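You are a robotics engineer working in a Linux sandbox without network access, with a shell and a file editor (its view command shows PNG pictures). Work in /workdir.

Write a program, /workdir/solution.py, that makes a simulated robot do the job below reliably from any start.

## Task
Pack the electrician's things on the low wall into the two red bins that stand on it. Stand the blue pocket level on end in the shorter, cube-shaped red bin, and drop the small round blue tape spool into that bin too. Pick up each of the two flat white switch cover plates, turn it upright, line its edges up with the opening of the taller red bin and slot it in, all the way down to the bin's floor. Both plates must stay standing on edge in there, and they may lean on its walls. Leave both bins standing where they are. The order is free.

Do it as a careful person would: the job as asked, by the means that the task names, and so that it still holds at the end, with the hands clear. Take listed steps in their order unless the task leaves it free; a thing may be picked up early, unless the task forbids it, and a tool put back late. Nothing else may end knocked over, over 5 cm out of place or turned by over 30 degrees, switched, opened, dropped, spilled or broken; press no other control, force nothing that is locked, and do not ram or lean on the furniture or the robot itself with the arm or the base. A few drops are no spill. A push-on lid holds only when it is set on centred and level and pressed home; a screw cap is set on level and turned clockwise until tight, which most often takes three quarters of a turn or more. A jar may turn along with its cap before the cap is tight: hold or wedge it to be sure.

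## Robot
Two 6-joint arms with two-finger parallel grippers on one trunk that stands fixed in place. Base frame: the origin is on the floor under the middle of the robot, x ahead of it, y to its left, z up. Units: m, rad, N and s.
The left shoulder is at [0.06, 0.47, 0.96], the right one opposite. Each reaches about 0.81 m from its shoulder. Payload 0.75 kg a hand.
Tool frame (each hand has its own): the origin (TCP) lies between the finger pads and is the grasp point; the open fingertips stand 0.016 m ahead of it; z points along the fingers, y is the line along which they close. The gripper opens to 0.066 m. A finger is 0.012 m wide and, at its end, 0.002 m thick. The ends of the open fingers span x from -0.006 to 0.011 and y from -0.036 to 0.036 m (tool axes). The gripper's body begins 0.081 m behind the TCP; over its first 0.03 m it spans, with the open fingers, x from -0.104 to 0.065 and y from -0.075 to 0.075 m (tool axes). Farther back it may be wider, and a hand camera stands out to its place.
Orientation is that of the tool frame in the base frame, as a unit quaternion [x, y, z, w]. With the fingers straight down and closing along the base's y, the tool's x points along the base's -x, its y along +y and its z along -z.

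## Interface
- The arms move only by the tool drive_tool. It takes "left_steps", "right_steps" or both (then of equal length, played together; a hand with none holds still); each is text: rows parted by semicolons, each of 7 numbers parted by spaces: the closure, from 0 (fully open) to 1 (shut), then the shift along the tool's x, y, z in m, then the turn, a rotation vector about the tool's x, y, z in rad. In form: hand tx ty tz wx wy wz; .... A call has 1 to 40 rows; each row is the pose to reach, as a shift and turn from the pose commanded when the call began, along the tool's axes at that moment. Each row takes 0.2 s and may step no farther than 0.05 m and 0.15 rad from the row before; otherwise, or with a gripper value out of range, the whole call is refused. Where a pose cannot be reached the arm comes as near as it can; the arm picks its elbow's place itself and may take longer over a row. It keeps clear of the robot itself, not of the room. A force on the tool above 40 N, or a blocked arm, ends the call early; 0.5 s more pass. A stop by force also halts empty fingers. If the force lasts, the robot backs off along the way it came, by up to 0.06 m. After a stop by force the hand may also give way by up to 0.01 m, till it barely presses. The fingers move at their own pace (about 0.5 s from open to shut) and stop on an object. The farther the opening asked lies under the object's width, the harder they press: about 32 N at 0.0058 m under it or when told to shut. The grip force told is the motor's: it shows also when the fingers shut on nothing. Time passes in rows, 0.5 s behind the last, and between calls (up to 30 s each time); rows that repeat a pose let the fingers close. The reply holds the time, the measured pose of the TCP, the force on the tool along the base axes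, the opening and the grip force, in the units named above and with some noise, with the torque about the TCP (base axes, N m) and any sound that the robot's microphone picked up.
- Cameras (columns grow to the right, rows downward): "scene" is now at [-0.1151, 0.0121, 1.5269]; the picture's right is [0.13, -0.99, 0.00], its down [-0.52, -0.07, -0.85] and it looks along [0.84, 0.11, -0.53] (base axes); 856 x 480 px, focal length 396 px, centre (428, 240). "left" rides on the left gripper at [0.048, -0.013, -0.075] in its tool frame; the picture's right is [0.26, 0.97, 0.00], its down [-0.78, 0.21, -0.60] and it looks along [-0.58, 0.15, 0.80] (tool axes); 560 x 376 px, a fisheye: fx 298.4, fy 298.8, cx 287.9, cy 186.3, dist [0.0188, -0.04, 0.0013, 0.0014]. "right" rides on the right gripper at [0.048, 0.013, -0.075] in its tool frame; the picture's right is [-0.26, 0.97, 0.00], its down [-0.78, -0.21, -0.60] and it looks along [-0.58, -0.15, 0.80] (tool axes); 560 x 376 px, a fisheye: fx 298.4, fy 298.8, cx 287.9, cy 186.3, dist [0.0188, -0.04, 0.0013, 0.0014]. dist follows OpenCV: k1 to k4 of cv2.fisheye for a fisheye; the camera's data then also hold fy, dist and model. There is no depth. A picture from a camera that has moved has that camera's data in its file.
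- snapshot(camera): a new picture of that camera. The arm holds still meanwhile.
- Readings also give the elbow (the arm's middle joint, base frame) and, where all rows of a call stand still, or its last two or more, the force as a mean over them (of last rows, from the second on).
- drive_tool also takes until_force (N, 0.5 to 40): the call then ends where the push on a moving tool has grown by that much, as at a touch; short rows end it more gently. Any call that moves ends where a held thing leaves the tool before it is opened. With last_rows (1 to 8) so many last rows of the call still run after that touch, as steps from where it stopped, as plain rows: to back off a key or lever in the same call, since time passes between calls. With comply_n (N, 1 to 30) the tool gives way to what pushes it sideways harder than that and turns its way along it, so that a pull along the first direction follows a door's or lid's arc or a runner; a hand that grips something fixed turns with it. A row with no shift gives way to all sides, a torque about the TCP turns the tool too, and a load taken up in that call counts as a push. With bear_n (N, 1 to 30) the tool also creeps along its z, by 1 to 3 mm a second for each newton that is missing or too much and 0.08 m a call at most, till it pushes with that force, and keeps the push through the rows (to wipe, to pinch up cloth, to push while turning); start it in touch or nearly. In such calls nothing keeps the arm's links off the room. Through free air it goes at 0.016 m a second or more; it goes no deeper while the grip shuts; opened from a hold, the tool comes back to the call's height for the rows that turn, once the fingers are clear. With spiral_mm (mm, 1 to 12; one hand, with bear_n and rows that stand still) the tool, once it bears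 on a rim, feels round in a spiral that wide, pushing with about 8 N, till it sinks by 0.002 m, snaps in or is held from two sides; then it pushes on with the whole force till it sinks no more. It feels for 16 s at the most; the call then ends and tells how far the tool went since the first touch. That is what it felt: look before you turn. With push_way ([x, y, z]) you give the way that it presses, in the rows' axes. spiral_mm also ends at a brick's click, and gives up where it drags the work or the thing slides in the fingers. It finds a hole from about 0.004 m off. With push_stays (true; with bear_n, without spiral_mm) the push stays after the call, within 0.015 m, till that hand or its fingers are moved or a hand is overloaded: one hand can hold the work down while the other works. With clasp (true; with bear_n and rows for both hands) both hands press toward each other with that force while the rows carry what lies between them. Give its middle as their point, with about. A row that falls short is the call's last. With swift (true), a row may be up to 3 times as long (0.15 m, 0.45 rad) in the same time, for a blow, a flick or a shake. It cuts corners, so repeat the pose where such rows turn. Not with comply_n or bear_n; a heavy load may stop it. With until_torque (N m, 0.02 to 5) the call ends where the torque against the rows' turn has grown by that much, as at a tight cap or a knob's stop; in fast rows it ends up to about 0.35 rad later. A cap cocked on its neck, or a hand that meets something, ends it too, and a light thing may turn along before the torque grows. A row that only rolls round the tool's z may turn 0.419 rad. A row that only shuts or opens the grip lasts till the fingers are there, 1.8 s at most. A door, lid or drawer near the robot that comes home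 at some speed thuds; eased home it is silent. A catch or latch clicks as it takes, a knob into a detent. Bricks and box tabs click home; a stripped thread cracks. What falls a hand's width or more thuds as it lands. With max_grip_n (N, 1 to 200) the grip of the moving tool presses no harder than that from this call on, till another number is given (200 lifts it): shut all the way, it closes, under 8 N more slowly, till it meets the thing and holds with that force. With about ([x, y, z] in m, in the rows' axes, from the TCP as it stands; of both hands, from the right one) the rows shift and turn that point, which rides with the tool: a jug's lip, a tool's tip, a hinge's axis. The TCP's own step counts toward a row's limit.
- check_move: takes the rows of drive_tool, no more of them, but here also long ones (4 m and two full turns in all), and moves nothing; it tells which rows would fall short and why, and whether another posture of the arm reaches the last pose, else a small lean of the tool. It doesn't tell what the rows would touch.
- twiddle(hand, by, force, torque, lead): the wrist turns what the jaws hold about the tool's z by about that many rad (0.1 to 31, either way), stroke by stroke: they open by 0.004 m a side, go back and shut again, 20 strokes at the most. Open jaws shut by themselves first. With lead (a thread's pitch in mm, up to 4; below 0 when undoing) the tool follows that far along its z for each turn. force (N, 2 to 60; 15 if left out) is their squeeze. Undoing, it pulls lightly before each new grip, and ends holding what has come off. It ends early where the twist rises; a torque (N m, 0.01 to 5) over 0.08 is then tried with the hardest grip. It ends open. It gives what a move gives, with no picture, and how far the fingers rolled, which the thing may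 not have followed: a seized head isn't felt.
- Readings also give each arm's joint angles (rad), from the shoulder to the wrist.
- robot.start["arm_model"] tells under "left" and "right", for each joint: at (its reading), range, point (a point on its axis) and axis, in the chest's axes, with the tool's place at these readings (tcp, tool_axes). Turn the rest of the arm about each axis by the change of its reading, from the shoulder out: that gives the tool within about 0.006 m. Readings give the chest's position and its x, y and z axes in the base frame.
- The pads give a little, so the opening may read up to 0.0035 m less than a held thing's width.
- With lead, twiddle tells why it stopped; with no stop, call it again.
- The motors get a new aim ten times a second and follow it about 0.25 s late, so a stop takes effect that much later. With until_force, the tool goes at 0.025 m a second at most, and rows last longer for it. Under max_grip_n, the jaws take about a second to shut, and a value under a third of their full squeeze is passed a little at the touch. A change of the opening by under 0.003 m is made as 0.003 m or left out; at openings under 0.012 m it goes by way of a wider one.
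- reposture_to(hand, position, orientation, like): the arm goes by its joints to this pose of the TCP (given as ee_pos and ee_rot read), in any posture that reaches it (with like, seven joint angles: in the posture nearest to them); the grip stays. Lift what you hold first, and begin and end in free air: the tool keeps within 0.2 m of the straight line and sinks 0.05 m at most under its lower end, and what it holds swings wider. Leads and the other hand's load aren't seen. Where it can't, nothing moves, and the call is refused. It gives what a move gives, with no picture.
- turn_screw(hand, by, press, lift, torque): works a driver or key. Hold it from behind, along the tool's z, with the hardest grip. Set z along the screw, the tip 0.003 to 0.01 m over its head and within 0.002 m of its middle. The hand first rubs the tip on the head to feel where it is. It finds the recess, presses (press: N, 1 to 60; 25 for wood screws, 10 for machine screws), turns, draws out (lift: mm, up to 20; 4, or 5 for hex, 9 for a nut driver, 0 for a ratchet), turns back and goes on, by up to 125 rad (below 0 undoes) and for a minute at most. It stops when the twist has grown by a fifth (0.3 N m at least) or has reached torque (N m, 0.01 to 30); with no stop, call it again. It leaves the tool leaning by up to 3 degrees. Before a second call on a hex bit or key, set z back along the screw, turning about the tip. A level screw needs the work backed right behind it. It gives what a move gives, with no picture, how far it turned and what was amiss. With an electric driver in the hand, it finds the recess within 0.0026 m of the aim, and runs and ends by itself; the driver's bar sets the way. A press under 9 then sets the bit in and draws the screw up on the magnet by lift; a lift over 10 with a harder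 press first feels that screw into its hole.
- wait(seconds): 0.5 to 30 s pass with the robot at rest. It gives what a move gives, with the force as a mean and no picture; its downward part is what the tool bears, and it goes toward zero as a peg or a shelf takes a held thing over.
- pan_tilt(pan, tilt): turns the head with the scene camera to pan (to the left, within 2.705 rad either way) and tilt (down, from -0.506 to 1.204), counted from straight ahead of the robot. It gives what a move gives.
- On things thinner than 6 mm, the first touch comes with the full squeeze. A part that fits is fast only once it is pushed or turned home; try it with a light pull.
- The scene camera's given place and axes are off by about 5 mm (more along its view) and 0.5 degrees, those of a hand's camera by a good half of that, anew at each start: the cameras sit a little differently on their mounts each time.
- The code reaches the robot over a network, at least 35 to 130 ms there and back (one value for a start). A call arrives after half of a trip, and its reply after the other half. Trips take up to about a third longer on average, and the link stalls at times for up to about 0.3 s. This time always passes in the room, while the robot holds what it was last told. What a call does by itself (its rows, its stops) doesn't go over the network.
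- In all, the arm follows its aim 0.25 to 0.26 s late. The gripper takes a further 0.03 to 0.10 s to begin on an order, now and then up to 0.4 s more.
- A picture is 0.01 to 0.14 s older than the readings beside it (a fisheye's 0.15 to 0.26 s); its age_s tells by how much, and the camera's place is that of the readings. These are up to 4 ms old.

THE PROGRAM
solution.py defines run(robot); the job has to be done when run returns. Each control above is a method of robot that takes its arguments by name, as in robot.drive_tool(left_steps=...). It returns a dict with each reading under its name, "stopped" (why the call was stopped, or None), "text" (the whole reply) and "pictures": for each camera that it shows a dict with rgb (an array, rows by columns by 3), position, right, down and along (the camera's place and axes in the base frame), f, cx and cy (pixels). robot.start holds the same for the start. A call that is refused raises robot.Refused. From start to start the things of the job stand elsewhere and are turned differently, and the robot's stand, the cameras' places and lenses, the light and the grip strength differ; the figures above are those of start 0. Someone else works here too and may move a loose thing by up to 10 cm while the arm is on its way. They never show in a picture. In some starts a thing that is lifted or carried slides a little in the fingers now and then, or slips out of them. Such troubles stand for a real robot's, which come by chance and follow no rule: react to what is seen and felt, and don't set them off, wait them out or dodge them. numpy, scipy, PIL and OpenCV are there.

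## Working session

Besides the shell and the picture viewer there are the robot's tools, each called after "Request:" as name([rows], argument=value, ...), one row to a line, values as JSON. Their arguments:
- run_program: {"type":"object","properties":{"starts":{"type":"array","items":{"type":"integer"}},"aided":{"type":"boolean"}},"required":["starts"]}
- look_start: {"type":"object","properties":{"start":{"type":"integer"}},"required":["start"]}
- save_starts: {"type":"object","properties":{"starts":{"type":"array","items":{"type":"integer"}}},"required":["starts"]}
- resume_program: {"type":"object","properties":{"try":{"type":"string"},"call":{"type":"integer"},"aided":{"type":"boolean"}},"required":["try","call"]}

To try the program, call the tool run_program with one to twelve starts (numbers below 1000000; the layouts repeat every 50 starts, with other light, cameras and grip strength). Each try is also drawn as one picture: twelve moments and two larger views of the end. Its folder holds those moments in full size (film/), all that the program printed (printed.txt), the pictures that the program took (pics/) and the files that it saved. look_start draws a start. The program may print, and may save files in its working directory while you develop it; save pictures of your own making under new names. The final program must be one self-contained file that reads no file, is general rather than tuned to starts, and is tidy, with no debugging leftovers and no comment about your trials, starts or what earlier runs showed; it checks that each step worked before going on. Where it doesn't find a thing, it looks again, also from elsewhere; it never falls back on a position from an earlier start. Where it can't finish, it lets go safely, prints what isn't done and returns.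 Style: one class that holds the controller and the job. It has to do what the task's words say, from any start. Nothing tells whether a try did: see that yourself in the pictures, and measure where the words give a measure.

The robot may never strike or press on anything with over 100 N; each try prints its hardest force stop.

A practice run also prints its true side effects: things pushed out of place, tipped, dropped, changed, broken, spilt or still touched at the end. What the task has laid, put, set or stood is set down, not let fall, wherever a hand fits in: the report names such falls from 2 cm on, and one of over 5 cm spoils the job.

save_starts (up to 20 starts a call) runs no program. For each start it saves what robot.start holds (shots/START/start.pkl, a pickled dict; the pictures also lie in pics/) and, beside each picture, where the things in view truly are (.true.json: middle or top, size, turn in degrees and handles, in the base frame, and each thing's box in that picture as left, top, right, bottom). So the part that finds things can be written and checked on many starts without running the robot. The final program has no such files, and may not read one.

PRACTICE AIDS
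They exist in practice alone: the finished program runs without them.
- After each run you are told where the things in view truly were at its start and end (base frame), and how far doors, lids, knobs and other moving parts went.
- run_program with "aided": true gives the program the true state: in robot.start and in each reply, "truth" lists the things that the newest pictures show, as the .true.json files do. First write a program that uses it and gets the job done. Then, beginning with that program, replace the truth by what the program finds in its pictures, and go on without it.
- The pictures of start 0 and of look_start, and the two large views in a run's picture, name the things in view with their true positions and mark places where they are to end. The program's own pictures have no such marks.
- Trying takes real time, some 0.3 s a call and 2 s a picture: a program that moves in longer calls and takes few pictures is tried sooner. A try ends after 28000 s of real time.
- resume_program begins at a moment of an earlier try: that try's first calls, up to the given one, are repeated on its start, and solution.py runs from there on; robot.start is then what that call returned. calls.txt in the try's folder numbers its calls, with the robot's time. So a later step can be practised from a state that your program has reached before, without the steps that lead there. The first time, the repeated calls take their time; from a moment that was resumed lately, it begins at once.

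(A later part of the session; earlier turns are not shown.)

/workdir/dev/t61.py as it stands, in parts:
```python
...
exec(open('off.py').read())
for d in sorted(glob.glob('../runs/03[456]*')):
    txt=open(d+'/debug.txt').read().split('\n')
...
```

Request:
run_program(starts=[172,163,167,174,175,176,177,178,179,222,213,220], aided=true)

```text
start 172: the program ran to its end; ended at 503 s after 401 calls; force stops 0; side effects: none; picture: runs/037_start172/film.png
truly, at the start (base frame, m): pocket level middle [0.555, 0.202, 0.883], turned 58.0 degrees; parts bin top [0.572, 0.366, 0.876], turned 40.0 degrees; thread tape spool middle [0.574, 0.037, 0.878], turned -86.0 degrees; switch cover plate middle [0.555, -0.291, 0.875], turned -100.0 degrees; switch cover plate middle [0.56, -0.447, 0.875], turned -90.0 degrees; tall parts bin middle [0.566, -0.138, 0.939], turned 109.0 degrees; shed door key middle [0.531, 0.619, 0.873], turned to -0.0 degrees (shut -22.0, open 22.0); side door key middle [0.57, 0.639, 0.873], turned to 0.0 degrees (shut -22.0, open 22.0); key bunch middle [0.57, 0.557, 0.879], turned -90.0 degrees
truly, at the end (base frame, m): pocket level middle [0.608, 0.363, 0.961], turned -147.0 degrees; parts bin top [0.572, 0.366, 0.876], turned 40.0 degrees; thread tape spool middle [0.56, 0.365, 0.882], turned -56.0 degrees; switch cover plate middle [0.566, -0.141, 0.933], turned -117.0 degrees; tall parts bin top [0.565, -0.138, 0.876], turned 109.0 degrees; switch cover plate middle [0.561, -0.127, 0.933], turned -76.0 degrees; bottle cap middle [0.575, -0.691, 1.162], turned -90.0 degrees; steel water bottle middle [0.575, -0.691, 0.997], turned -90.0 degrees; sealed wire nut pack middle [0.564, -0.576, 0.906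], turned -100.0 degrees; shed door key middle [0.531, 0.619, 0.873], turned to -0.0 degrees (shut -22.0, open 22.0); key bunch middle [0.57, 0.557, 0.879], turned -90.0 degrees; side door key middle [0.57, 0.639, 0.873], turned to 0.0 degrees (shut -22.0, open 22.0); parts bin middle [0.572, 0.366, 0.919], turned 40.0 degrees
truly, parts that move: shed door key turns from -22 (shut) to 22 (open) degrees: -0 at the start, -0 to -0 on the way, -0 at the end; side door key turns from -22 (shut) to 22 (open) degrees: 0 at the start, 0 to 0 on the way, 0 at the end; front door key turns from -22 (shut) to 22 (open) degrees: 0 at the start, 0 to 0 on the way, 0 at the end
Setback: the right hand finds no way to reach the second plate
calls 401 pictures 84 real 552 s sim 502.9

start 163: the program ran to its end; ended at 457 s after 358 calls; force stops 0; side effects: none; picture: runs/037_start163/film.png
truly, at the start (base frame, m): pocket level middle [0.582, 0.254, 0.883], turned 78.0 degrees; thread tape spool middle [0.561, 0.002, 0.878], turned -40.0 degrees; switch cover plate middle [0.55, -0.33, 0.875], turned -90.0 degrees; tall parts bin top [0.575, -0.171, 0.876], turned 158.0 degrees; switch cover plate middle [0.56, -0.447, 0.875], turned -90.0 degrees; tall parts bin middle [0.575, -0.171, 0.939], turned 158.0 degrees; shed door key middle [0.531, 0.619, 0.873], turned to -0.0 degrees (shut -22.0, open 22.0); side door key middle [0.57, 0.639, 0.873], turned to 0.0 degrees (shut -22.0, open 22.0); key bunch middle [0.57, 0.557, 0.879], turned -90.0 degrees
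truly, at the end (base frame, m): pocket level middle [0.595, 0.399, 0.961], turned 139.0 degrees; parts bin top [0.571, 0.42, 0.876], turned -90.0 degrees; thread tape spool middle [0.558, 0.43, 0.882], turned -30.0 degrees; switch cover plate middle [0.572, -0.173, 0.933], turned -108.0 degrees; tall parts bin top [0.575, -0.171, 0.876], turned 159.0 degrees; switch cover plate middle [0.582, -0.149, 0.932], turned 71.0 degrees; bottle cap middle [0.575, -0.691, 1.162], turned -90.0 degrees; steel water bottle middle [0.575, -0.691, 0.997], turned -90.0 degrees; sealed wire nut pack middle [0.564, -0.576, 0.906], turned -100.0 degrees; shed door key middle [0.531, 0.619, 0.873], turned to -0.0 degrees (shut -22.0, open 22.0); parts bin middle [0.571, 0.42, 0.919], turned -90.0 degrees; key bunch middle [0.57, 0.557, 0.879], turned -90.0 degrees; side door key middle [0.57, 0.639, 0.873], turned to 0.0 degrees (shut -22.0, open 22.0)
truly, parts that move: shed door key turns from -22 (shut) to 22 (open) degrees: -0 at the start, -0 to -0 on the way, -0 at the end; side door key turns from -22 (shut) to 22 (open) degrees: 0 at the start, 0 to 0 on the way, 0 at the end; front door key turns from -22 (shut) to 22 (open) degrees: 0 at the start, 0 to 0 on the way, 0 at the end
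calls 358 pictures 79 real 499 s sim 456.5

start 167: the program ran to its end; ended at 395 s after 329 calls; force stops 1, the hardest at 40 N; side effects: none; picture: runs/037_start167/film.png
truly, at the start (base frame, m): pocket level middle [0.576, 0.192, 0.883], turned -130.0 degrees; thread tape spool middle [0.546, -0.07, 0.878], turned -154.0 degrees; switch cover plate middle [0.557, -0.31, 0.875], turned 179.0 degrees; switch cover plate middle [0.56, -0.447, 0.875], turned -90.0 degrees; tall parts bin middle [0.586, -0.189, 0.939], turned 179.0 degrees; shed door key middle [0.531, 0.619, 0.873], turned to -0.0 degrees (shut -22.0, open 22.0); side door key middle [0.57, 0.639, 0.873], turned to 0.0 degrees (shut -22.0, open 22.0); key bunch middle [0.57, 0.557, 0.879], turned -90.0 degrees; front door key middle [0.609, 0.619, 0.873], turned to 0.0 degrees (shut -22.0, open 22.0)
truly, at the end (base frame, m): pocket level middle [0.599, 0.322, 0.961], turned -32.0 degrees; parts bin top [0.571, 0.344, 0.876], turned 4.0 degrees; thread tape spool middle [0.56, 0.353, 0.882], turned -51.0 degrees; switch cover plate middle [0.586, -0.193, 0.933], turned 27.0 degrees; tall parts bin top [0.586, -0.189, 0.876], turned 179.0 degrees; switch cover plate middle [0.588, -0.178, 0.933], turned -90.0 degrees; bottle cap middle [0.575, -0.69, 1.162], turned -90.0 degrees; steel water bottle middle [0.575, -0.69, 0.997], turned -90.0 degrees; sealed wire nut pack middle [0.564, -0.576, 0.906], turned -100.0 degrees; shed door key middle [0.531, 0.619, 0.873], turned to -0.0 degrees (shut -22.0, open 22.0); key bunch middle [0.57, 0.557, 0.879], turned -90.0 degrees; side door key middle [0.57, 0.639, 0.873], turned to 0.0 degrees (shut -22.0, open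 22.0)
truly, parts that move: shed door key turns from -22 (shut) to 22 (open) degrees: -0 at the start, -0 to -0 on the way, -0 at the end; side door key turns from -22 (shut) to 22 (open) degrees: 0 at the start, 0 to 0 on the way, 0 at the end; front door key turns from -22 (shut) to 22 (open) degrees: 0 at the start, 0 to 0 on the way, 0 at the end
Setback: the left arm was stopped: stopped (left hand): the held thing left the tool; the commanded pose is now the measured one
calls 329 pictures 64 real 453 s sim 394.9

start 174: the program ran to its end; ended at 361 s after 278 calls; force stops 0; side effects: none; picture: runs/037_start174/film.png
truly, at the start (base frame, m): pocket level middle [0.588, 0.228, 0.883], turned -96.0 degrees; thread tape spool middle [0.592, 0.05, 0.878], turned 126.0 degrees; switch cover plate middle [0.558, -0.317, 0.875], turned 157.0 degrees; switch cover plate middle [0.56, -0.447, 0.875], turned -90.0 degrees; tall parts bin middle [0.562, -0.181, 0.939], turned -149.0 degrees; parts bin middle [0.558, 0.415, 0.919], turned 0.0 degrees
truly, at the end (base frame, m): pocket level middle [0.584, 0.395, 0.961], turned 136.0 degrees; parts bin top [0.56, 0.415, 0.876], turned 0.0 degrees; thread tape spool middle [0.55, 0.423, 0.882], turned 129.0 degrees; switch cover plate middle [0.565, -0.183, 0.933], turned -176.0 degrees; tall parts bin top [0.562, -0.181, 0.876], turned -149.0 degrees; switch cover plate middle [0.555, -0.167, 0.933], turned 124.0 degrees; bottle cap middle [0.575, -0.69, 1.162], turned -90.0 degrees; steel water bottle middle [0.575, -0.69, 0.997], turned -90.0 degrees; sealed wire nut pack middle [0.564, -0.576, 0.906], turned -100.0 degrees; shed door key middle [0.531, 0.619, 0.873],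 turned to -0.0 degrees (shut -22.0, open 22.0); parts bin middle [0.56, 0.415, 0.919], turned 0.0 degrees; key bunch middle [0.57, 0.557, 0.879], turned -90.0 degrees; side door key middle [0.57, 0.639, 0.873], turned to 0.0 degrees (shut -22.0, open 22.0)
truly, parts that move: shed door key turns from -22 (shut) to 22 (open) degrees: -0 at the start, -0 to -0 on the way, -0 at the end; side door key turns from -22 (shut) to 22 (open) degrees: 0 at the start, 0 to 0 on the way, 0 at the end; front door key turns from -22 (shut) to 22 (open) degrees: 0 at the start, 0 to 0 on the way, 0 at the end
calls 278 pictures 58 real 394 s sim 361.3

start 175: the program ran to its end; ended at 468 s after 362 calls; force stops 0; side effects: none; picture: runs/037_start175/film.png
truly, at the start (base frame, m): pocket level middle [0.56, 0.247, 0.883], turned -82.0 degrees; thread tape spool middle [0.539, 0.116, 0.878], turned -95.0 degrees; switch cover plate middle [0.55, -0.33, 0.875], turned -90.0 degrees; switch cover plate middle [0.56, -0.447, 0.875], turned -90.0 degrees; tall parts bin middle [0.573, -0.192, 0.939], turned -145.0 degrees
truly, at the end (base frame, m): pocket level middle [0.596, 0.397, 0.961], turned 37.0 degrees; parts bin top [0.563, 0.411, 0.876], turned -72.0 degrees; thread tape spool middle [0.55, 0.416, 0.882], turned -77.0 degrees; switch cover plate middle [0.582, -0.189, 0.933], turned 130.0 degrees; tall parts bin top [0.575, -0.19, 0.876], turned -146.0 degrees; bottle cap middle [0.575, -0.691, 1.162], turned -90.0 degrees; steel water bottle middle [0.575, -0.691, 0.997], turned -90.0 degrees; sealed wire nut pack middle [0.564, -0.576, 0.906], turned -100.0 degrees; shed door key middle [0.531, 0.619, 0.873], turned to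 -0.0 degrees (shut -22.0, open 22.0); parts bin middle [0.563, 0.411, 0.919], turned -72.0 degrees; key bunch middle [0.57, 0.557, 0.879], turned -90.0 degrees; side door key middle [0.57, 0.639, 0.873], turned to 0.0 degrees (shut -22.0, open 22.0)
truly, parts that move: shed door key turns from -22 (shut) to 22 (open) degrees: -0 at the start, -0 to -0 on the way, -0 at the end; side door key turns from -22 (shut) to 22 (open) degrees: 0 at the start, 0 to 0 on the way, 0 at the end; front door key turns from -22 (shut) to 22 (open) degrees: 0 at the start, 0 to 0 on the way, 0 at the end
Setback: the left arm was stopped: stopped in row 6 (left hand): the held thing left the tool; the commanded pose is now the measured one
calls 362 pictures 84 real 513 s sim 468.3

start 176: the program ran to its end; ended at 431 s after 349 calls; force stops 0; side effects: none; picture: runs/037_start176/film.png
truly, at the start (base frame, m): pocket level middle [0.567, 0.225, 0.883], turned -36.0 degrees; thread tape spool middle [0.548, 0.081, 0.878], turned 180.0 degrees; switch cover plate middle [0.574, -0.28, 0.875], turned 95.0 degrees; switch cover plate middle [0.56, -0.447, 0.875], turned -90.0 degrees; tall parts bin middle [0.577, -0.085, 0.939], turned 152.0 degrees; parts bin middle [0.558, 0.366, 0.919], turned -162.0 degrees
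truly, at the end (base frame, m): pocket level middle [0.539, 0.339, 0.961], turned 34.0 degrees; parts bin top [0.559, 0.366, 0.876], turned -162.0 degrees; thread tape spool middle [0.566, 0.378, 0.882], turned 147.0 degrees; switch cover plate middle [0.575, -0.084, 0.933], turned 73.0 degrees; switch cover plate middle [0.586, -0.091, 0.933], turned 144.0 degrees; bottle cap middle [0.575, -0.691, 1.162], turned -90.0 degrees; steel water bottle middle [0.575, -0.691, 0.997], turned -90.0 degrees; shed door key middle [0.531, 0.619, 0.873], turned to -0.0 degrees (shut -22.0, open 22.0); sealed wire nut pack middle [0.564, -0.576, 0.906], turned -100.0 degrees; key bunch middle [0.57, 0.557, 0.879], turned -90.0 degrees; parts bin middle [0.559, 0.366, 0.919], turned -162.0 degrees; side door key middle [0.57, 0.639, 0.873], turned to 0.0 degrees (shut -22.0, open 22.0)
truly, parts that move: shed door key turns from -22 (shut) to 22 (open) degrees: -0 at the start, -0 to -0 on the way, -0 at the end; side door key turns from -22 (shut) to 22 (open) degrees: 0 at the start, 0 to 0 on the way, 0 at the end; front door key turns from -22 (shut) to 22 (open) degrees: 0 at the start, 0 to 0 on the way, 0 at the end
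calls 349 pictures 81 real 439 s sim 430.7

start 177: the program ran to its end; ended at 423 s after 331 calls; force stops 0; side effects: none; picture: runs/037_start177/film.png
truly, at the start (base frame, m): pocket level middle [0.535, 0.306, 0.883], turned -83.0 degrees; thread tape spool middle [0.599, 0.137, 0.878], turned -150.0 degrees; switch cover plate middle [0.55, -0.23, 0.875], turned -90.0 degrees; switch cover plate middle [0.56, -0.347, 0.875], turned -90.0 degrees; bottle cap middle [0.575, -0.59, 1.162], turned -90.0 degrees; steel water bottle middle [0.575, -0.59, 0.997], turned -90.0 degrees; sealed wire nut pack middle [0.564, -0.476, 0.906], turned -100.0 degrees; tall parts bin middle [0.579, -0.007, 0.939], turned -128.0 degrees
truly, at the end (base frame, m): pocket level middle [0.582, 0.536, 0.961], turned 52.0 degrees; parts bin top [0.558, 0.513, 0.876], turned -95.0 degrees; thread tape spool middle [0.551, 0.5, 0.882], turned -101.0 degrees; switch cover plate middle [0.579, -0.006, 0.933], turned 105.0 degrees; switch cover plate middle [0.588, -0.017, 0.933], turned -35.0 degrees; bottle cap middle [0.575, -0.59, 1.162], turned -90.0 degrees; steel water bottle middle [0.575, -0.59, 0.997], turned -90.0 degrees; parts bin middle [0.558, 0.513, 0.919], turned -95.0 degrees; sealed wire nut pack middle [0.566, -0.476, 0.906], turned -102.0 degrees; shed door key middle [0.531, 0.719, 0.873], turned to -0.0 degrees (shut -22.0, open 22.0); key bunch middle [0.57, 0.657, 0.879], turned -90.0 degrees; brad box middle [0.575, -0.782, 0.939], turned -62.0 degrees; pin nail box middle [0.585, -0.7, 0.881], turned 10.0 degrees
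truly, parts that move: shed door key turns from -22 (shut) to 22 (open) degrees: -0 at the start, -0 to -0 on the way, -0 at the end; front door key turns from -22 (shut) to 22 (open) degrees: 0 at the start, 0 to 0 on the way, 0 at the end; side door key turns from -22 (shut) to 22 (open) degrees: 0 at the start, 0 to 0 on the way, 0 at the end
calls 331 pictures 78 real 460 s sim 423.4

start 178: the program ran to its end; ended at 342 s after 284 calls; force stops 0; side effects: none; picture: runs/037_start178/film.png
truly, at the start (base frame, m): pocket level middle [0.568, 0.386, 0.883], turned -141.0 degrees; thread tape spool middle [0.583, 0.144, 0.878], turned 174.0 degrees; switch cover plate middle [0.578, -0.133, 0.875], turned -156.0 degrees; switch cover plate middle [0.571, -0.344, 0.875], turned 172.0 degrees; bottle cap middle [0.575, -0.59, 1.162], turned -90.0 degrees; steel water bottle middle [0.575, -0.59, 0.997], turned -90.0 degrees; sealed wire nut pack middle [0.564, -0.476, 0.906], turned -100.0 degrees; tall parts bin middle [0.586, 0.027, 0.939], turned -80.0 degrees
truly, at the end (base frame, m): pocket level middle [0.614, 0.552, 0.961], turned 32.0 degrees; parts bin top [0.585, 0.529, 0.876], turned 177.0 degrees; thread tape spool middle [0.575, 0.522, 0.882], turned -119.0 degrees; switch cover plate middle [0.588, 0.024, 0.933], turned 89.0 degrees; switch cover plate middle [0.586, 0.039, 0.933], turned 102.0 degrees; bottle cap middle [0.575, -0.59, 1.162], turned -90.0 degrees; steel water bottle middle [0.575, -0.59, 0.997], turned -90.0 degrees; sealed wire nut pack middle [0.564, -0.476, 0.906], turned -100.0 degrees; parts bin middle [0.585, 0.529, 0.919], turned 177.0 degrees; shed door key middle [0.531, 0.719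, 0.873], turned to -0.0 degrees (shut -22.0, open 22.0); key bunch middle [0.57, 0.657, 0.879], turned -90.0 degrees; brad box middle [0.575, -0.782, 0.939], turned -62.0 degrees; pin nail box middle [0.585, -0.7, 0.881], turned 10.0 degrees
truly, parts that move: shed door key turns from -22 (shut) to 22 (open) degrees: -0 at the start, -0 to -0 on the way, -0 at the end; front door key turns from -22 (shut) to 22 (open) degrees: 0 at the start, 0 to 0 on the way, 0 at the end; side door key turns from -22 (shut) to 22 (open) degrees: 0 at the start, 0 to 0 on the way, 0 at the end
Setback: the left arm was stopped: stopped in row 6 (left hand): the held thing left the tool; the commanded pose is now the measured one
calls 284 pictures 59 real 351 s sim 342.1

start 179: the program ran to its end; ended at 493 s after 389 calls; force stops 1, the hardest at 40 N; side effects: none; picture: runs/037_start179/film.png
truly, at the start (base frame, m): pocket level middle [0.568, 0.273, 0.883], turned -133.0 degrees; thread tape spool middle [0.581, 0.12, 0.878], turned -47.0 degrees; switch cover plate middle [0.55, -0.28, 0.875], turned -90.0 degrees; switch cover plate middle [0.56, -0.397, 0.875], turned -90.0 degrees; bottle cap middle [0.575, -0.64, 1.162], turned -90.0 degrees; steel water bottle middle [0.575, -0.64, 0.997], turned -90.0 degrees; sealed wire nut pack middle [0.564, -0.526, 0.906], turned -100.0 degrees; tall parts bin middle [0.564, -0.014, 0.939], turned 134.0 degrees
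truly, at the end (base frame, m): pocket level middle [0.591, 0.511, 0.961], turned 46.0 degrees; parts bin top [0.567, 0.487, 0.876], turned 84.0 degrees; thread tape spool middle [0.558, 0.479, 0.882], turned -30.0 degrees; switch cover plate middle [0.561, -0.012, 0.933], turned -44.0 degrees; switch cover plate middle [0.57, -0.019, 0.933], turned 136.0 degrees; bottle cap middle [0.575, -0.64, 1.162], turned -90.0 degrees; steel water bottle middle [0.575, -0.64, 0.997], turned -90.0 degrees; parts bin middle [0.567, 0.487, 0.919], turned 84.0 degrees; sealed wire nut pack middle [0.564, -0.526, 0.906], turned -100.0 degrees; shed door key middle [0.531, 0.669, 0.873], turned to -0.0 degrees (shut -22.0, open 22.0); key bunch middle [0.57, 0.607, 0.879], turned -90.0 degrees; side door key middle [0.57, 0.689, 0.873], turned to 0.0 degrees (shut -22.0, open 22.0)
truly, parts that move: shed door key turns from -22 (shut) to 22 (open) degrees: -0 at the start, -0 to -0 on the way, -0 at the end; side door key turns from -22 (shut) to 22 (open) degrees: 0 at the start, 0 to 0 on the way, 0 at the end; front door key turns from -22 (shut) to 22 (open) degrees: 0 at the start, 0 to 0 on the way, 0 at the end
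Setback: the left arm was stopped: stopped (left hand): the force on the tool passed its limit at 40 N (the readings are from after the stop); the commanded pose is now the measured one
Setback: the spool has shifted
Setback: the left arm was stopped: stopped (left hand): the held thing left the tool; the commanded pose is now the measured one
calls 389 pictures 90 real 476 s sim 493.1

start 222: the program ran to its end; ended at 441 s after 359 calls; force stops 0; side effects: none; picture: runs/037_start222/film.png
truly, at the start (base frame, m): pocket level middle [0.555, 0.202, 0.883], turned 58.0 degrees; parts bin top [0.572, 0.366, 0.876], turned 40.0 degrees; thread tape spool middle [0.574, 0.037, 0.878], turned -86.0 degrees; switch cover plate middle [0.555, -0.291, 0.875], turned -100.0 degrees; switch cover plate middle [0.56, -0.447, 0.875], turned -90.0 degrees; tall parts bin middle [0.566, -0.138, 0.939], turned 109.0 degrees; shed door key middle [0.531, 0.619, 0.873], turned to -0.0 degrees (shut -22.0, open 22.0); side door key middle [0.57, 0.639, 0.873], turned to 0.0 degrees (shut -22.0, open 22.0); key bunch middle [0.57, 0.557, 0.879], turned -90.0 degrees
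truly, at the end (base frame, m): pocket level middle [0.607, 0.364, 0.961], turned -146.0 degrees; parts bin top [0.573, 0.366, 0.876], turned 40.0 degrees; thread tape spool middle [0.551, 0.367, 0.882], turned -59.0 degrees; switch cover plate middle [0.566, -0.141, 0.933], turned -120.0 degrees; tall parts bin top [0.565, -0.138, 0.876], turned 109.0 degrees; switch cover plate middle [0.562, -0.128, 0.933], turned -66.0 degrees; bottle cap middle [0.575, -0.69, 1.162], turned -90.0 degrees; steel water bottle middle [0.575, -0.69, 0.997], turned -90.0 degrees; sealed wire nut pack middle [0.564, -0.576, 0.906], turned -100.0 degrees; shed door key middle [0.531, 0.619, 0.873], turned to -0.0 degrees (shut -22.0, open 22.0); key bunch middle [0.57, 0.557, 0.879], turned -90.0 degrees; side door key middle [0.57, 0.639, 0.873], turned to 0.0 degrees (shut -22.0, open 22.0); parts bin middle [0.573, 0.366, 0.919], turned 40.0 degrees
truly, parts that move: shed door key turns from -22 (shut) to 22 (open) degrees: -0 at the start, -0 to -0 on the way, -0 at the end; side door key turns from -22 (shut) to 22 (open) degrees: 0 at the start, 0 to 0 on the way, 0 at the end; front door key turns from -22 (shut) to 22 (open) degrees: 0 at the start, 0 to 0 on the way, 0 at the end
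Setback: the spool isn't where it was
calls 359 pictures 75 real 475 s sim 440.7

start 213: the program ran to its end; ended at 439 s after 360 calls; force stops 0; side effects: none; picture: runs/037_start213/film.png
truly, at the start (base frame, m): pocket level middle [0.582, 0.254, 0.883], turned 78.0 degrees; thread tape spool middle [0.561, 0.002, 0.878], turned -40.0 degrees; switch cover plate middle [0.55, -0.33, 0.875], turned -90.0 degrees; tall parts bin top [0.575, -0.171, 0.876], turned 158.0 degrees; switch cover plate middle [0.56, -0.447, 0.875], turned -90.0 degrees; tall parts bin middle [0.575, -0.171, 0.939], turned 158.0 degrees; shed door key middle [0.531, 0.619, 0.873], turned to -0.0 degrees (shut -22.0, open 22.0); side door key middle [0.57, 0.639, 0.873], turned to 0.0 degrees (shut -22.0, open 22.0); key bunch middle [0.57, 0.557, 0.879], turned -90.0 degrees
truly, at the end (base frame, m): pocket level middle [0.593, 0.397, 0.961], turned 135.0 degrees; parts bin top [0.571, 0.42, 0.876], turned -90.0 degrees; thread tape spool middle [0.561, 0.431, 0.882], turned -44.0 degrees; switch cover plate middle [0.568, -0.189, 0.931], turned 68.0 degrees; tall parts bin top [0.575, -0.172, 0.876], turned 158.0 degrees; switch cover plate middle [0.575, -0.164, 0.933], turned 68.0 degrees; bottle cap middle [0.575, -0.691, 1.162], turned -90.0 degrees; steel water bottle middle [0.575, -0.691, 0.997], turned -90.0 degrees; sealed wire nut pack middle [0.564, -0.576, 0.906], turned -100.0 degrees; shed door key middle [0.531, 0.619, 0.873], turned to -0.0 degrees (shut -22.0, open 22.0); key bunch middle [0.57, 0.557, 0.879], turned -90.0 degrees; parts bin middle [0.571, 0.42, 0.919], turned -90.0 degrees; side door key middle [0.57, 0.639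, 0.873], turned to 0.0 degrees (shut -22.0, open 22.0)
truly, parts that move: shed door key turns from -22 (shut) to 22 (open) degrees: -0 at the start, -0 to -0 on the way, -0 at the end; side door key turns from -22 (shut) to 22 (open) degrees: 0 at the start, 0 to 0 on the way, 0 at the end; front door key turns from -22 (shut) to 22 (open) degrees: 0 at the start, 0 to 0 on the way, 0 at the end
calls 360 pictures 83 real 446 s sim 439.1

start 220: the program ran to its end; ended at 479 s after 378 calls; force stops 0; side effects: none; picture: runs/037_start220/film.png
truly, at the start (base frame, m): pocket level middle [0.556, 0.284, 0.883], turned -93.0 degrees; thread tape spool middle [0.567, 0.056, 0.878], turned -144.0 degrees; switch cover plate middle [0.545, -0.298, 0.875], turned 90.0 degrees; tall parts bin top [0.563, -0.102, 0.876], turned -78.0 degrees; switch cover plate middle [0.56, -0.447, 0.875], turned -90.0 degrees; tall parts bin middle [0.563, -0.102, 0.939], turned -78.0 degrees; shed door key middle [0.531, 0.619, 0.873], turned to -0.0 degrees (shut -22.0, open 22.0); side door key middle [0.57, 0.639, 0.873], turned to 0.0 degrees (shut -22.0, open 22.0); key bunch middle [0.57, 0.557, 0.879], turned -90.0 degrees
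truly, at the end (base frame, m): pocket level middle [0.609, 0.431, 0.961], turned -35.0 degrees; parts bin top [0.587, 0.455, 0.876], turned 175.0 degrees; thread tape spool middle [0.577, 0.469, 0.882], turned -148.0 degrees; switch cover plate middle [0.564, -0.102, 0.933], turned 131.0 degrees; tall parts bin top [0.565, -0.101, 0.876], turned -79.0 degrees; switch cover plate middle [0.561, -0.087, 0.933], turned -76.0 degrees; bottle cap middle [0.575, -0.69, 1.162], turned -90.0 degrees; steel water bottle middle [0.575, -0.69, 0.997], turned -90.0 degrees; sealed wire nut pack middle [0.564, -0.576, 0.906], turned -100.0 degrees; shed door key middle [0.531, 0.619, 0.873], turned to -0.0 degrees (shut -22.0, open 22.0); key bunch middle [0.57, 0.557, 0.879], turned -90.0 degrees; parts bin middle [0.587, 0.455, 0.919], turned 175.0 degrees; side door key middle [0.57, 0.639, 0.873], turned to 0.0 degrees (shut -22.0, open 22.0)
truly, parts that move: shed door key turns from -22 (shut) to 22 (open) degrees: -0 at the start, -0 to -0 on the way, -0 at the end; side door key turns from -22 (shut) to 22 (open) degrees: 0 at the start, 0 to 0 on the way, 0 at the end; front door key turns from -22 (shut) to 22 (open) degrees: 0 at the start, 0 to 0 on the way, 0 at the end
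Setback: the second plate isn't where it was
calls 378 pictures 79 real 473 s sim 478.7
```

```bash
cd /workdir/dev; grep -H "SLOTTED second\|SLOTTED first" ../runs/037_start175/debug.txt | cut -c1-170; grep -h STROKE ../runs/037*/debug.txt | awk '{n++; if($NF>12)s++} END{print n,s}';  grep -h STROKE ../runs/036*/debug.txt | awk '{n++; if($NF>12)s++} END{print n,s}'; grep -B12 -A6 "STOP.*force" ../runs/037_start179/debug.txt ../runs/037_start167/debug.txt -h | cut -c1-200; grep -h -B8 -A5 "no way to reach" ../runs/037_start172/debug.txt | cut -c1-200
```

```text
../runs/037_start175/debug.txt:   SLOTTED second plate planned [ 4. -3.] est [ 0. -3. -6.] lean 0 true [ 5. -3. -6.]
../runs/037_start175/debug.txt:   SLOTTED first plate planned [ 4. 10.] est [-2. 22. -8.] lean 12 true [ 6. -3. -6.] [-0. 23. -7.]
80 24
85 30
 v03 c10 scene sur 2 wall 0.98/42; tall 0.91/62; cube 0.93/50 (5,-1,0,0°); leve 0.80/39 (6,-2,-0,-1°); spoo 0.87/24 (8,-1,0,0°); firs 0.80/36 (6,-6,-0,-0°); seco 0.63/38 (5,-4,-0,-1°);
   c11 gap 0.066 -> 0.0660
 v04 c14 left sur 2 wall 0.99/56; cube 0.84/123 (4,-1,0,0°); leve 0.93/61 (5,-2,-0,-1°);
 v05 c17 left sur 5 cube 0.90/123 (1,-1,0,0°); leve 0.92/99 (2,-2,-0,-1°);
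  PLAN level 0.3s ('cl 0.0128', array([ 0.68,  0.57,  1.2 , -0.57,  1.32,  1.61]), '', '', '')
 v06 c20 left sur 11 wall 0.99/12; cube 0.93/54 (-2,0,0,0°); leve 0.84/130 (-2,-1,-0,-0°);
 v07 c23 left sur 2 wall 0.99/9; cube 0.79/56 (-2,0,0,-0°); leve 0.75/127 (-2,-1,-0,-1°);
 v08 c26 left sur 1 cube 0.63/59 (-2,-0,0,-0°); leve 0.85/120 (-2,-1,-0,-1°);
   c27 gap 0.000 -> 0.0312
 v09 c30 left sur 1 wall 0.99/7; leve 0.91/75 (-3,-1,1,-1°);
  PLAN cube bin 0.0s ('cl 0.0131', array([ 0.29,  0.65,  0.8 , -1.09,  1.74, -1.58]), '', '', '')
   ROUTE [(572, 269, 1003), (573, 299, 1045), (575, 330, 1062), (577, 360, 1073), (579, 390, 1081), (581, 420, 1085), (583, 450, 1086), (585, 480, 1084), (587, 510, 1070)]
   STOP 32 stopped (left hand): the force on the tool passed its limit at 40 N (the readings are from after the stop); the commanded pose is now the measured one
Setback: the left arm was stopped: stopped (left hand): the force on the tool passed its limit at 40 N (the readings are from after the stop); the commanded pose is now the measured one
 v10 c37 scene sur 1 wall 0.98/36; tall 0.94/62 (-1,-2,1,0°); leve 0.85/7 (-3,0,1,-1°); spoo 0.84/24 (0,-0,0,0°); firs 0.80/36 (-2,-5,-0,-0°); seco 0.58/38 (-3,-3,-0,-1°);
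  PLAN cube bin 0.0s ('cl 0.0129', array([ 0.29,  0.65,  0.81, -1.09,  1.74, -1.58]), '', '', '')
   ROUTE [(575, 282, 1036), (577, 315, 1069), (578, 347, 1081), (580, 380, 1088), (582, 412, 1091), (583, 445, 1091), (585, 478, 1087), (587, 510, 1070)]
 v11 c46 left sur 7 cube 0.93/51 (-4,-0,0,0°); leve 0.95/78 (-6,2,1,46°);
 v12 c48 scene sur 0 wall 0.98/39; tall 0.94/62; cube 0.97/28 (-4,-0,0,0°); spoo 0.87/24 (-1,-1,0,0°); firs 0.79/36 (-3,-6,-0,-0°); seco 0.59/38 (-4,-4,-0,-1°);
--
   release left at [0.5938 0.3162 0.9926] err [ 0.5 -0.6  5.4] 0.5° F [1.1, -1.0, 7.2] gap 0.0313
   c60 gap 0.052 -> 0.0512
   c62 gap 0.066 -> 0.0659
 v15 c68 left sur 9 cube 0.98/111 (8,-5,0,-0°); leve 0.60/69 (7,-4,-0,46°); spoo 0.43/23 (10,-6,0,0°);
   TRUTH v15 [('pocket l', (0.599, 0.322, 0.961), -46.0), ('parts bi', (0.571, 0.344, 0.919), 4.0)]
   LEVEL of 1 match 0.74 worst 0.71 shown 74 lean 2
  PLAN spool 0.0s ('cl 0.0103', array([ 0.85,  0.84,  0.9 , -0.06,  0.66, -0.03]), '', '', '')
 v16 c73 left sur 2 wall 0.99/20; tall 0.96/100 (8,-4,1,-1°); spoo 0.74/104 (9,-5,0,0°);
 v17 c76 left sur 1 wall 1.00/22; tall 0.94/103 (8,-5,1,-1°); spoo 0.71/122 (9,-5,0,0°);
 v18 c79 left sur 5 wall 0.97/24; tall 0.88/75 (9,-5,0,-1°); spoo 0.72/118 (10,-5,0,0°);
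   c80 gap 0.000 -> 0.0504
   c81 gap 0.000 -> 0.0500
   STOP 82 stopped in row 4 (left hand): the force on the tool passed its limit at 40 N (the readings are from after the stop); the commanded pose is now the measured one
 v19 c87 left sur 4 wall 0.98/8; tall 0.92/88 (9,-5,0,-1°); spoo 0.88/99 (8,-5,-1,0°);
   ROUTE [(558, -77, 913), (563, -77, 913), (568, -3, 913), (573, 87, 912), (578, 179, 912)]
  PLAN cube bin 2.2s ('cl 0.0062', array([ 0.18,  0.38,  1.23,  0.15,  1.29, -0.67]), '', '', '')
   ROUTE [(578, 179, 912), (576, 179, 1028), (574, 240, 1066), (572, 301, 1079), (570, 347, 1069), (568, 347, 1002)]
   STOP 94 stopped (left hand): the held thing left the tool; the commanded pose is now the measured one
   SOUND 94 ['heard: thud']
 v36 c163 right sur 9 tall 0.94/70 (7,8,1,-1°); cube 0.00/55 (10,11,0,-0°); leve 0.00/26 (10,12,-1,-31°); seco 0.80/115 (6,8,-0,1°);
   STROKE press 8 turned 10 short 12
  PLAN second plate 0.0s ('cl 0.0056', array([ 0.71,  0.43,  2.45,  0.78, -1.35, -1.83]), '', '', '')
   c164 gap 0.036 -> 0.0359
 v37 c171 right sur 3 tall 0.88/64 (6,8,1,-1°); cube 0.00/30 (10,11,0,-0°); leve 0.00/24 (10,12,-1,-31°);
   RECONSIDER v38 second plate 0.62/0.44/30 True moved 7 mm 1°
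 v38 c173 scene sur 7 wall 0.98/33; tall 0.78/59 (8,8,1,-1°); cube 0.80/44 (10,12,0,-0°); leve 0.84/28 (11,12,-1,-26°); firs 0.94/33 (9,7,-0,0°); seco 0.79/28 (11,8,-0,2°);
  PLAN second plate 0.0s None
Setback: the right hand finds no way to reach the second plate
 v39 c183 scene sur 2 wall 0.98/41; tall 0.84/59; cube 0.79/44 (10,12,0,-1°); leve 0.85/28 (11,12,-1,-20°); firs 0.97/34 (9,7,-0,-0°); seco 0.70/34 (11,8,-0,2°);
  PLAN second plate 0.5s ('cl 0.0125', array([ 0.22,  0.81,  0.81,  0.55,  1.71, -1.94]), '', '', '')
   c184 gap 0.066 -> 0.0659
 v40 c188 right sur 6 tall 0.81/86 (9,8,1,-1°); cube 0.00/17 (10,12,0,-1°); seco 0.85/103 (9,7,-0,1°);
 v41 c191 right sur 2 tall 0.92/45 (9,8,1,-1°); cube 0.00/20 (10,12,0,-1°); seco 0.45/93 (9,7,-0,1°);
```

```bash
cd /workdir/dev; sed -i "s/03\[456\]\*/037*/" t61.py; python3 t61.py | cut -c1-125
```

```text
037_start163
   | press 6 turned 10 short 25     | y-head   50 | slip  3.2 of 16.7 z -0.8/-0.6 | slip 27.0 of 29.1 z -0.7/-0.5
   | press 8 turned 14 short 16     | y-head  -40 | slip  0.9 of 17.5 z -0.7/-0.5 | slip 19.0 of 26.7 z -0.1/1.0
   | press 10 turned 26 short 2     | y-head  -26 | slip  4.7 of  8.2 z -0.8/-1.1 | slip  5.2 of 25.4 z 0.3/1.6
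   | press 10 turned 30 short 0     | y-head  -19 | slip  3.0 of 13.2 z -0.9/-1.1 | slip  2.9 of 20.4 z -0.0/1.4
   | press 6 turned 6 short 24      | y-head   50 | slip  2.7 of 23.8 z 0.3/0.4 | slip 28.2 of 13.2 z 0.7/1.5
   | press 8 turned 22 short 6      | y-head   45 | slip  1.6 of 14.8 z -1.1/-1.2 | slip  8.0 of 17.5 z -0.4/0.5
   | press 8 turned 31 short 0      | y-head   43 | slip  1.7 of 17.8 z -1.5/-1.2 | slip  1.7 of 17.7 z -0.8/0.6
   | press 8 turned 31 short 0      | y-head   32 | slip  1.6 of 17.9 z -1.2/-1.2 | slip  1.6 of 17.5 z -0.4/0.6
037_start167 3 ok
037_start172
   | press 6 turned 19 short 22     | y-head   15 | slip 15.7 of 27.9 z -0.0/-0.2 | slip  1.9 of 19.7 z 0.4/0.9
   | press 8 turned 19 short 7      | y-head -118 | slip 11.0 of 10.0 z 1.2/2.8 | slip  4.3 of 20.5 z 0.6/1.1
   | press 8 turned 10 short 12     | y-head -138 | slip 13.8 of 17.9 z 3.5/5.2 | slip  6.6 of  9.6 z 2.6/3.1
   | press 6 turned 19 short 3      | y-head -148 | slip  4.7 of 16.6 z 3.5/5.6 | slip  5.8 of  9.0 z 2.6/3.7
   | press 6 turned 1 short 0       | y-head   90 | slip  0.5 of 17.1 z -1.4/-0.8 | slip  0.4 of 17.3 z -1.5/-1.1
   | press 6 turned 11 short 19     | y-head -129 | slip 24.7 of 18.0 z 0.3/1.4 | slip  3.2 of 17.1 z -0.7/-0.5
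   | press 8 turned 40 short 0      | y-head   39 | slip  3.2 of 20.4 z -1.2/-1.8 | slip  3.0 of 23.5 z -0.6/0.2
   | press 8 turned 40 short 0      | y-head   40 | slip  1.9 of 19.7 z -1.8/-1.6 | slip  1.9 of 24.6 z -1.0/0.4
037_start174 3 ok
037_start175
   | press 6 turned 7 short 33      | y-head  130 | slip 39.5 of 37.9 z 2.9/1.8 | slip  4.5 of 21.4 z 2.6/1.1
   | press 8 turned 26 short 6      | y-head -123 | slip  8.1 of 17.3 z 1.4/2.8 | slip  2.4 of 24.3 z 1.0/1.1
   | press 8 turned 25 short 0      | y-head   50 | slip  2.2 of 16.4 z -1.2/-1.5 | slip  2.2 of 12.9 z -0.8/0.2
   | press 8 turned 25 short 0      | y-head   45 | slip  1.4 of 19.2 z -1.6/-1.9 | slip  1.5 of  9.7 z -0.9/-0.2
   | press 6 turned 9 short 21      | y-head   50 | slip  1.6 of 22.2 z -0.7/-0.2 | slip 24.2 of 12.1 z -0.1/1.1
   | press 8 turned 27 short 14     | y-head   41 | slip  0.8 of 24.0 z -0.7/-0.7 | slip 15.9 of 23.8 z 0.1/1.4
   | press 10 turned 27 short 0     | y-head   34 | slip  1.5 of 16.0 z -1.4/-1.4 | slip  1.5 of 15.1 z -0.3/1.4
   | press 10 turned 27 short 0     | y-head   28 | slip  2.5 of 22.3 z -1.1/-1.2 | slip  2.5 of  9.3 z -0.3/1.2
037_start176
   | press 6 turned 4 short 25      | y-head   55 | slip  2.4 of  7.1 z -0.5/-0.2 | slip 28.3 of 26.3 z -0.2/0.1
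   | press 8 turned 14 short 27     | y-head  139 | slip 30.8 of 22.1 z -0.3/1.1 | slip  2.5 of 33.3 z -0.7/-0.6
   | press 10 turned 21 short 13    | y-head  152 | slip 14.7 of 20.2 z -0.1/1.2 | slip  1.1 of 21.7 z -0.9/-0.9
   | press 10 turned 20 short 3     | y-head  153 | slip  3.9 of 12.6 z -0.4/1.2 | slip  1.0 of 15.6 z -1.3/-1.2
   | press 10 turned 27 short 0     | y-head  153 | slip  1.6 of 13.9 z -0.1/0.4 | slip  1.6 of 19.4 z -0.9/-1.5
   | press 6 turned 0 short 0       | y-head   90 | slip  1.4 of 17.1 z -0.5/-0.2 | slip  1.5 of 17.0 z -0.5/-0.3
   | press 6 turned 15 short 15     | y-head -130 | slip 18.2 of 17.7 z -0.4/0.7 | slip  0.8 of 17.1 z -0.7/-0.3
   | press 8 turned 38 short 0      | y-head   35 | slip  2.6 of 20.9 z -1.2/-1.2 | slip  2.6 of 21.7 z -0.1/1.2
   | press 8 turned 38 short 0      | y-head   38 | slip  1.2 of 20.6 z -1.3/-1.5 | slip  1.2 of 22.4 z -0.4/0.8
037_start177
   | press 6 turned 9 short 21      | y-head   51 | slip  2.3 of 14.8 z -1.1/-0.9 | slip 25.0 of 28.4 z -0.5/-0.5
   | press 8 turned 20 short 21     | y-head  140 | slip 24.5 of 25.1 z -0.4/0.5 | slip  1.1 of 24.2 z -1.0/-0.9
   | press 10 turned 0 short 0      | y-head  118 | slip  1.4 of  2.7 z -0.7/0.0 | slip  1.8 of  2.7 z -0.9/-0.3
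   | press 10 turned 31 short 0     | y-head  160 | slip  1.9 of 20.3 z -0.7/0.7 | slip  2.0 of 15.6 z -1.2/-1.0
   | press 10 turned 30 short 0     | y-head  170 | slip  0.8 of 20.7 z -0.0/1.5 | slip  1.1 of 14.4 z -1.2/-1.1
   | press 6 turned 26 short 8      | y-head  131 | slip 10.0 of 29.9 z -0.4/1.1 | slip  0.6 of 28.6 z -0.8/-0.5
   | press 6 turned 21 short 1      | y-head  156 | slip  1.7 of 11.5 z -0.6/0.7 | slip  1.6 of 14.2 z -1.3/-0.8
   | press 6 turned 22 short 0      | y-head  158 | slip  0.6 of 12.8 z -0.5/0.8 | slip  0.4 of 14.7 z -1.1/-0.6
037_start178 2 ok
037_start179
   | press 6 turned 5 short 25      | y-head   50 | slip  5.9 of 12.1 z -0.3/0.7 | slip 27.6 of 25.6 z 0.5/1.7
   | press 8 turned 5 short 23      | y-head   55 | slip  5.0 of 11.9 z -0.2/0.4 | slip 26.2 of 24.7 z 0.5/1.3
   | press 10 turned 11 short 29    | y-head  140 | slip 32.3 of 33.3 z 0.5/1.9 | slip  2.3 of 21.5 z -0.1/0.1
   | press 10 turned 0 short 0      | y-head  110 | slip  1.7 of  7.0 z -0.6/0.3 | slip  1.7 of  6.9 z -0.8/-0.1
   | press 10 turned 35 short 1     | y-head  151 | slip  2.3 of 20.5 z 0.0/1.3 | slip  2.4 of 19.5 z -0.8/-1.2
   | press 10 turned 34 short 0     | y-head  167 | slip  2.8 of 20.9 z 0.6/1.7 | slip  2.8 of 18.6 z -0.6/-1.0
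   | press 6 turned 8 short 28      | y-head   52 | slip  2.3 of 40.6 z 2.5/1.2 | slip 31.5 of 12.7 z 3.2/2.0
   | press 8 turned 37 short 0      | y-head   43 | slip  0.6 of 20.2 z -1.0/-0.9 | slip  0.6 of 22.2 z -0.3/1.1
   | press 8 turned 36 short 0      | y-head   47 | slip  2.6 of 17.6 z -1.0/-1.5 | slip  2.5 of 26.3 z -0.1/0.7
037_start213
   | press 6 turned 4 short 31      | y-head   50 | slip 10.9 of 16.2 z -1.2/-0.5 | slip 31.8 of 30.7 z -0.8/0.0
   | press 8 turned 8 short 30      | y-head  -46 | slip  0.5 of 17.3 z -1.0/-1.9 | slip 34.6 of 34.4 z -0.5/-0.1
   | press 10 turned 14 short 15    | y-head  -38 | slip  3.2 of  9.4 z -1.2/0.4 | slip 17.4 of 31.0 z -0.4/2.3
   | press 10 turned 23 short 1     | y-head  -24 | slip  6.5 of  9.6 z -1.5/-1.8 | slip  5.5 of 14.6 z -0.7/0.5
   | press 10 turned 22 short 0     | y-head  -21 | slip  3.2 of 10.7 z -1.8/-1.8 | slip  3.1 of 13.7 z -0.8/0.7
   | press 6 turned 11 short 30     | y-head   51 | slip  1.8 of 26.0 z -1.3/-1.1 | slip 33.1 of 19.6 z -0.5/0.6
   | press 8 turned 23 short 12     | y-head   40 | slip  0.5 of 21.0 z -1.6/-1.6 | slip 13.9 of 19.4 z -0.6/0.3
   | press 10 turned 23 short 1     | y-head   38 | slip  1.6 of 12.6 z -2.0/-1.9 | slip  2.3 of 14.8 z -1.0/0.6
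   | press 10 turned 25 short 0     | y-head   35 | slip  2.4 of 13.0 z -2.0/-1.9 | slip  2.3 of 15.6 z -1.1/0.5
037_start220
   | press 6 turned 8 short 32      | y-head   51 | slip  2.7 of 15.4 z -1.2/-0.5 | slip 33.8 of 29.4 z -0.5/0.2
   | press 8 turned 20 short 16     | y-head  -41 | slip  0.7 of 30.2 z -0.1/-0.2 | slip 18.8 of 22.1 z 0.6/1.7
   | press 10 turned 18 short 7     | y-head  -22 | slip  1.5 of 16.1 z -0.5/-0.3 | slip  8.6 of 15.3 z 0.5/2.3
   | press 10 turned 33 short 1     | y-head   -4 | slip  2.4 of 17.9 z -0.9/-0.8 | slip  2.2 of 23.8 z 0.2/1.9
   | press 6 turned 22 short 8      | y-head  130 | slip  9.0 of 28.9 z -0.5/0.5 | slip  0.3 of 20.9 z -0.9/-0.9
   | press 6 turned 31 short 3      | y-head  151 | slip  3.8 of 18.3 z -0.8/0.8 | slip  0.9 of 20.9 z -1.4/-0.5
   | press 6 turned 36 short 2      | y-head  142 | slip  2.5 of 21.0 z -0.7/0.4 | slip  1.9 of 23.1 z -1.0/-1.0
037_start222 6 ok
```

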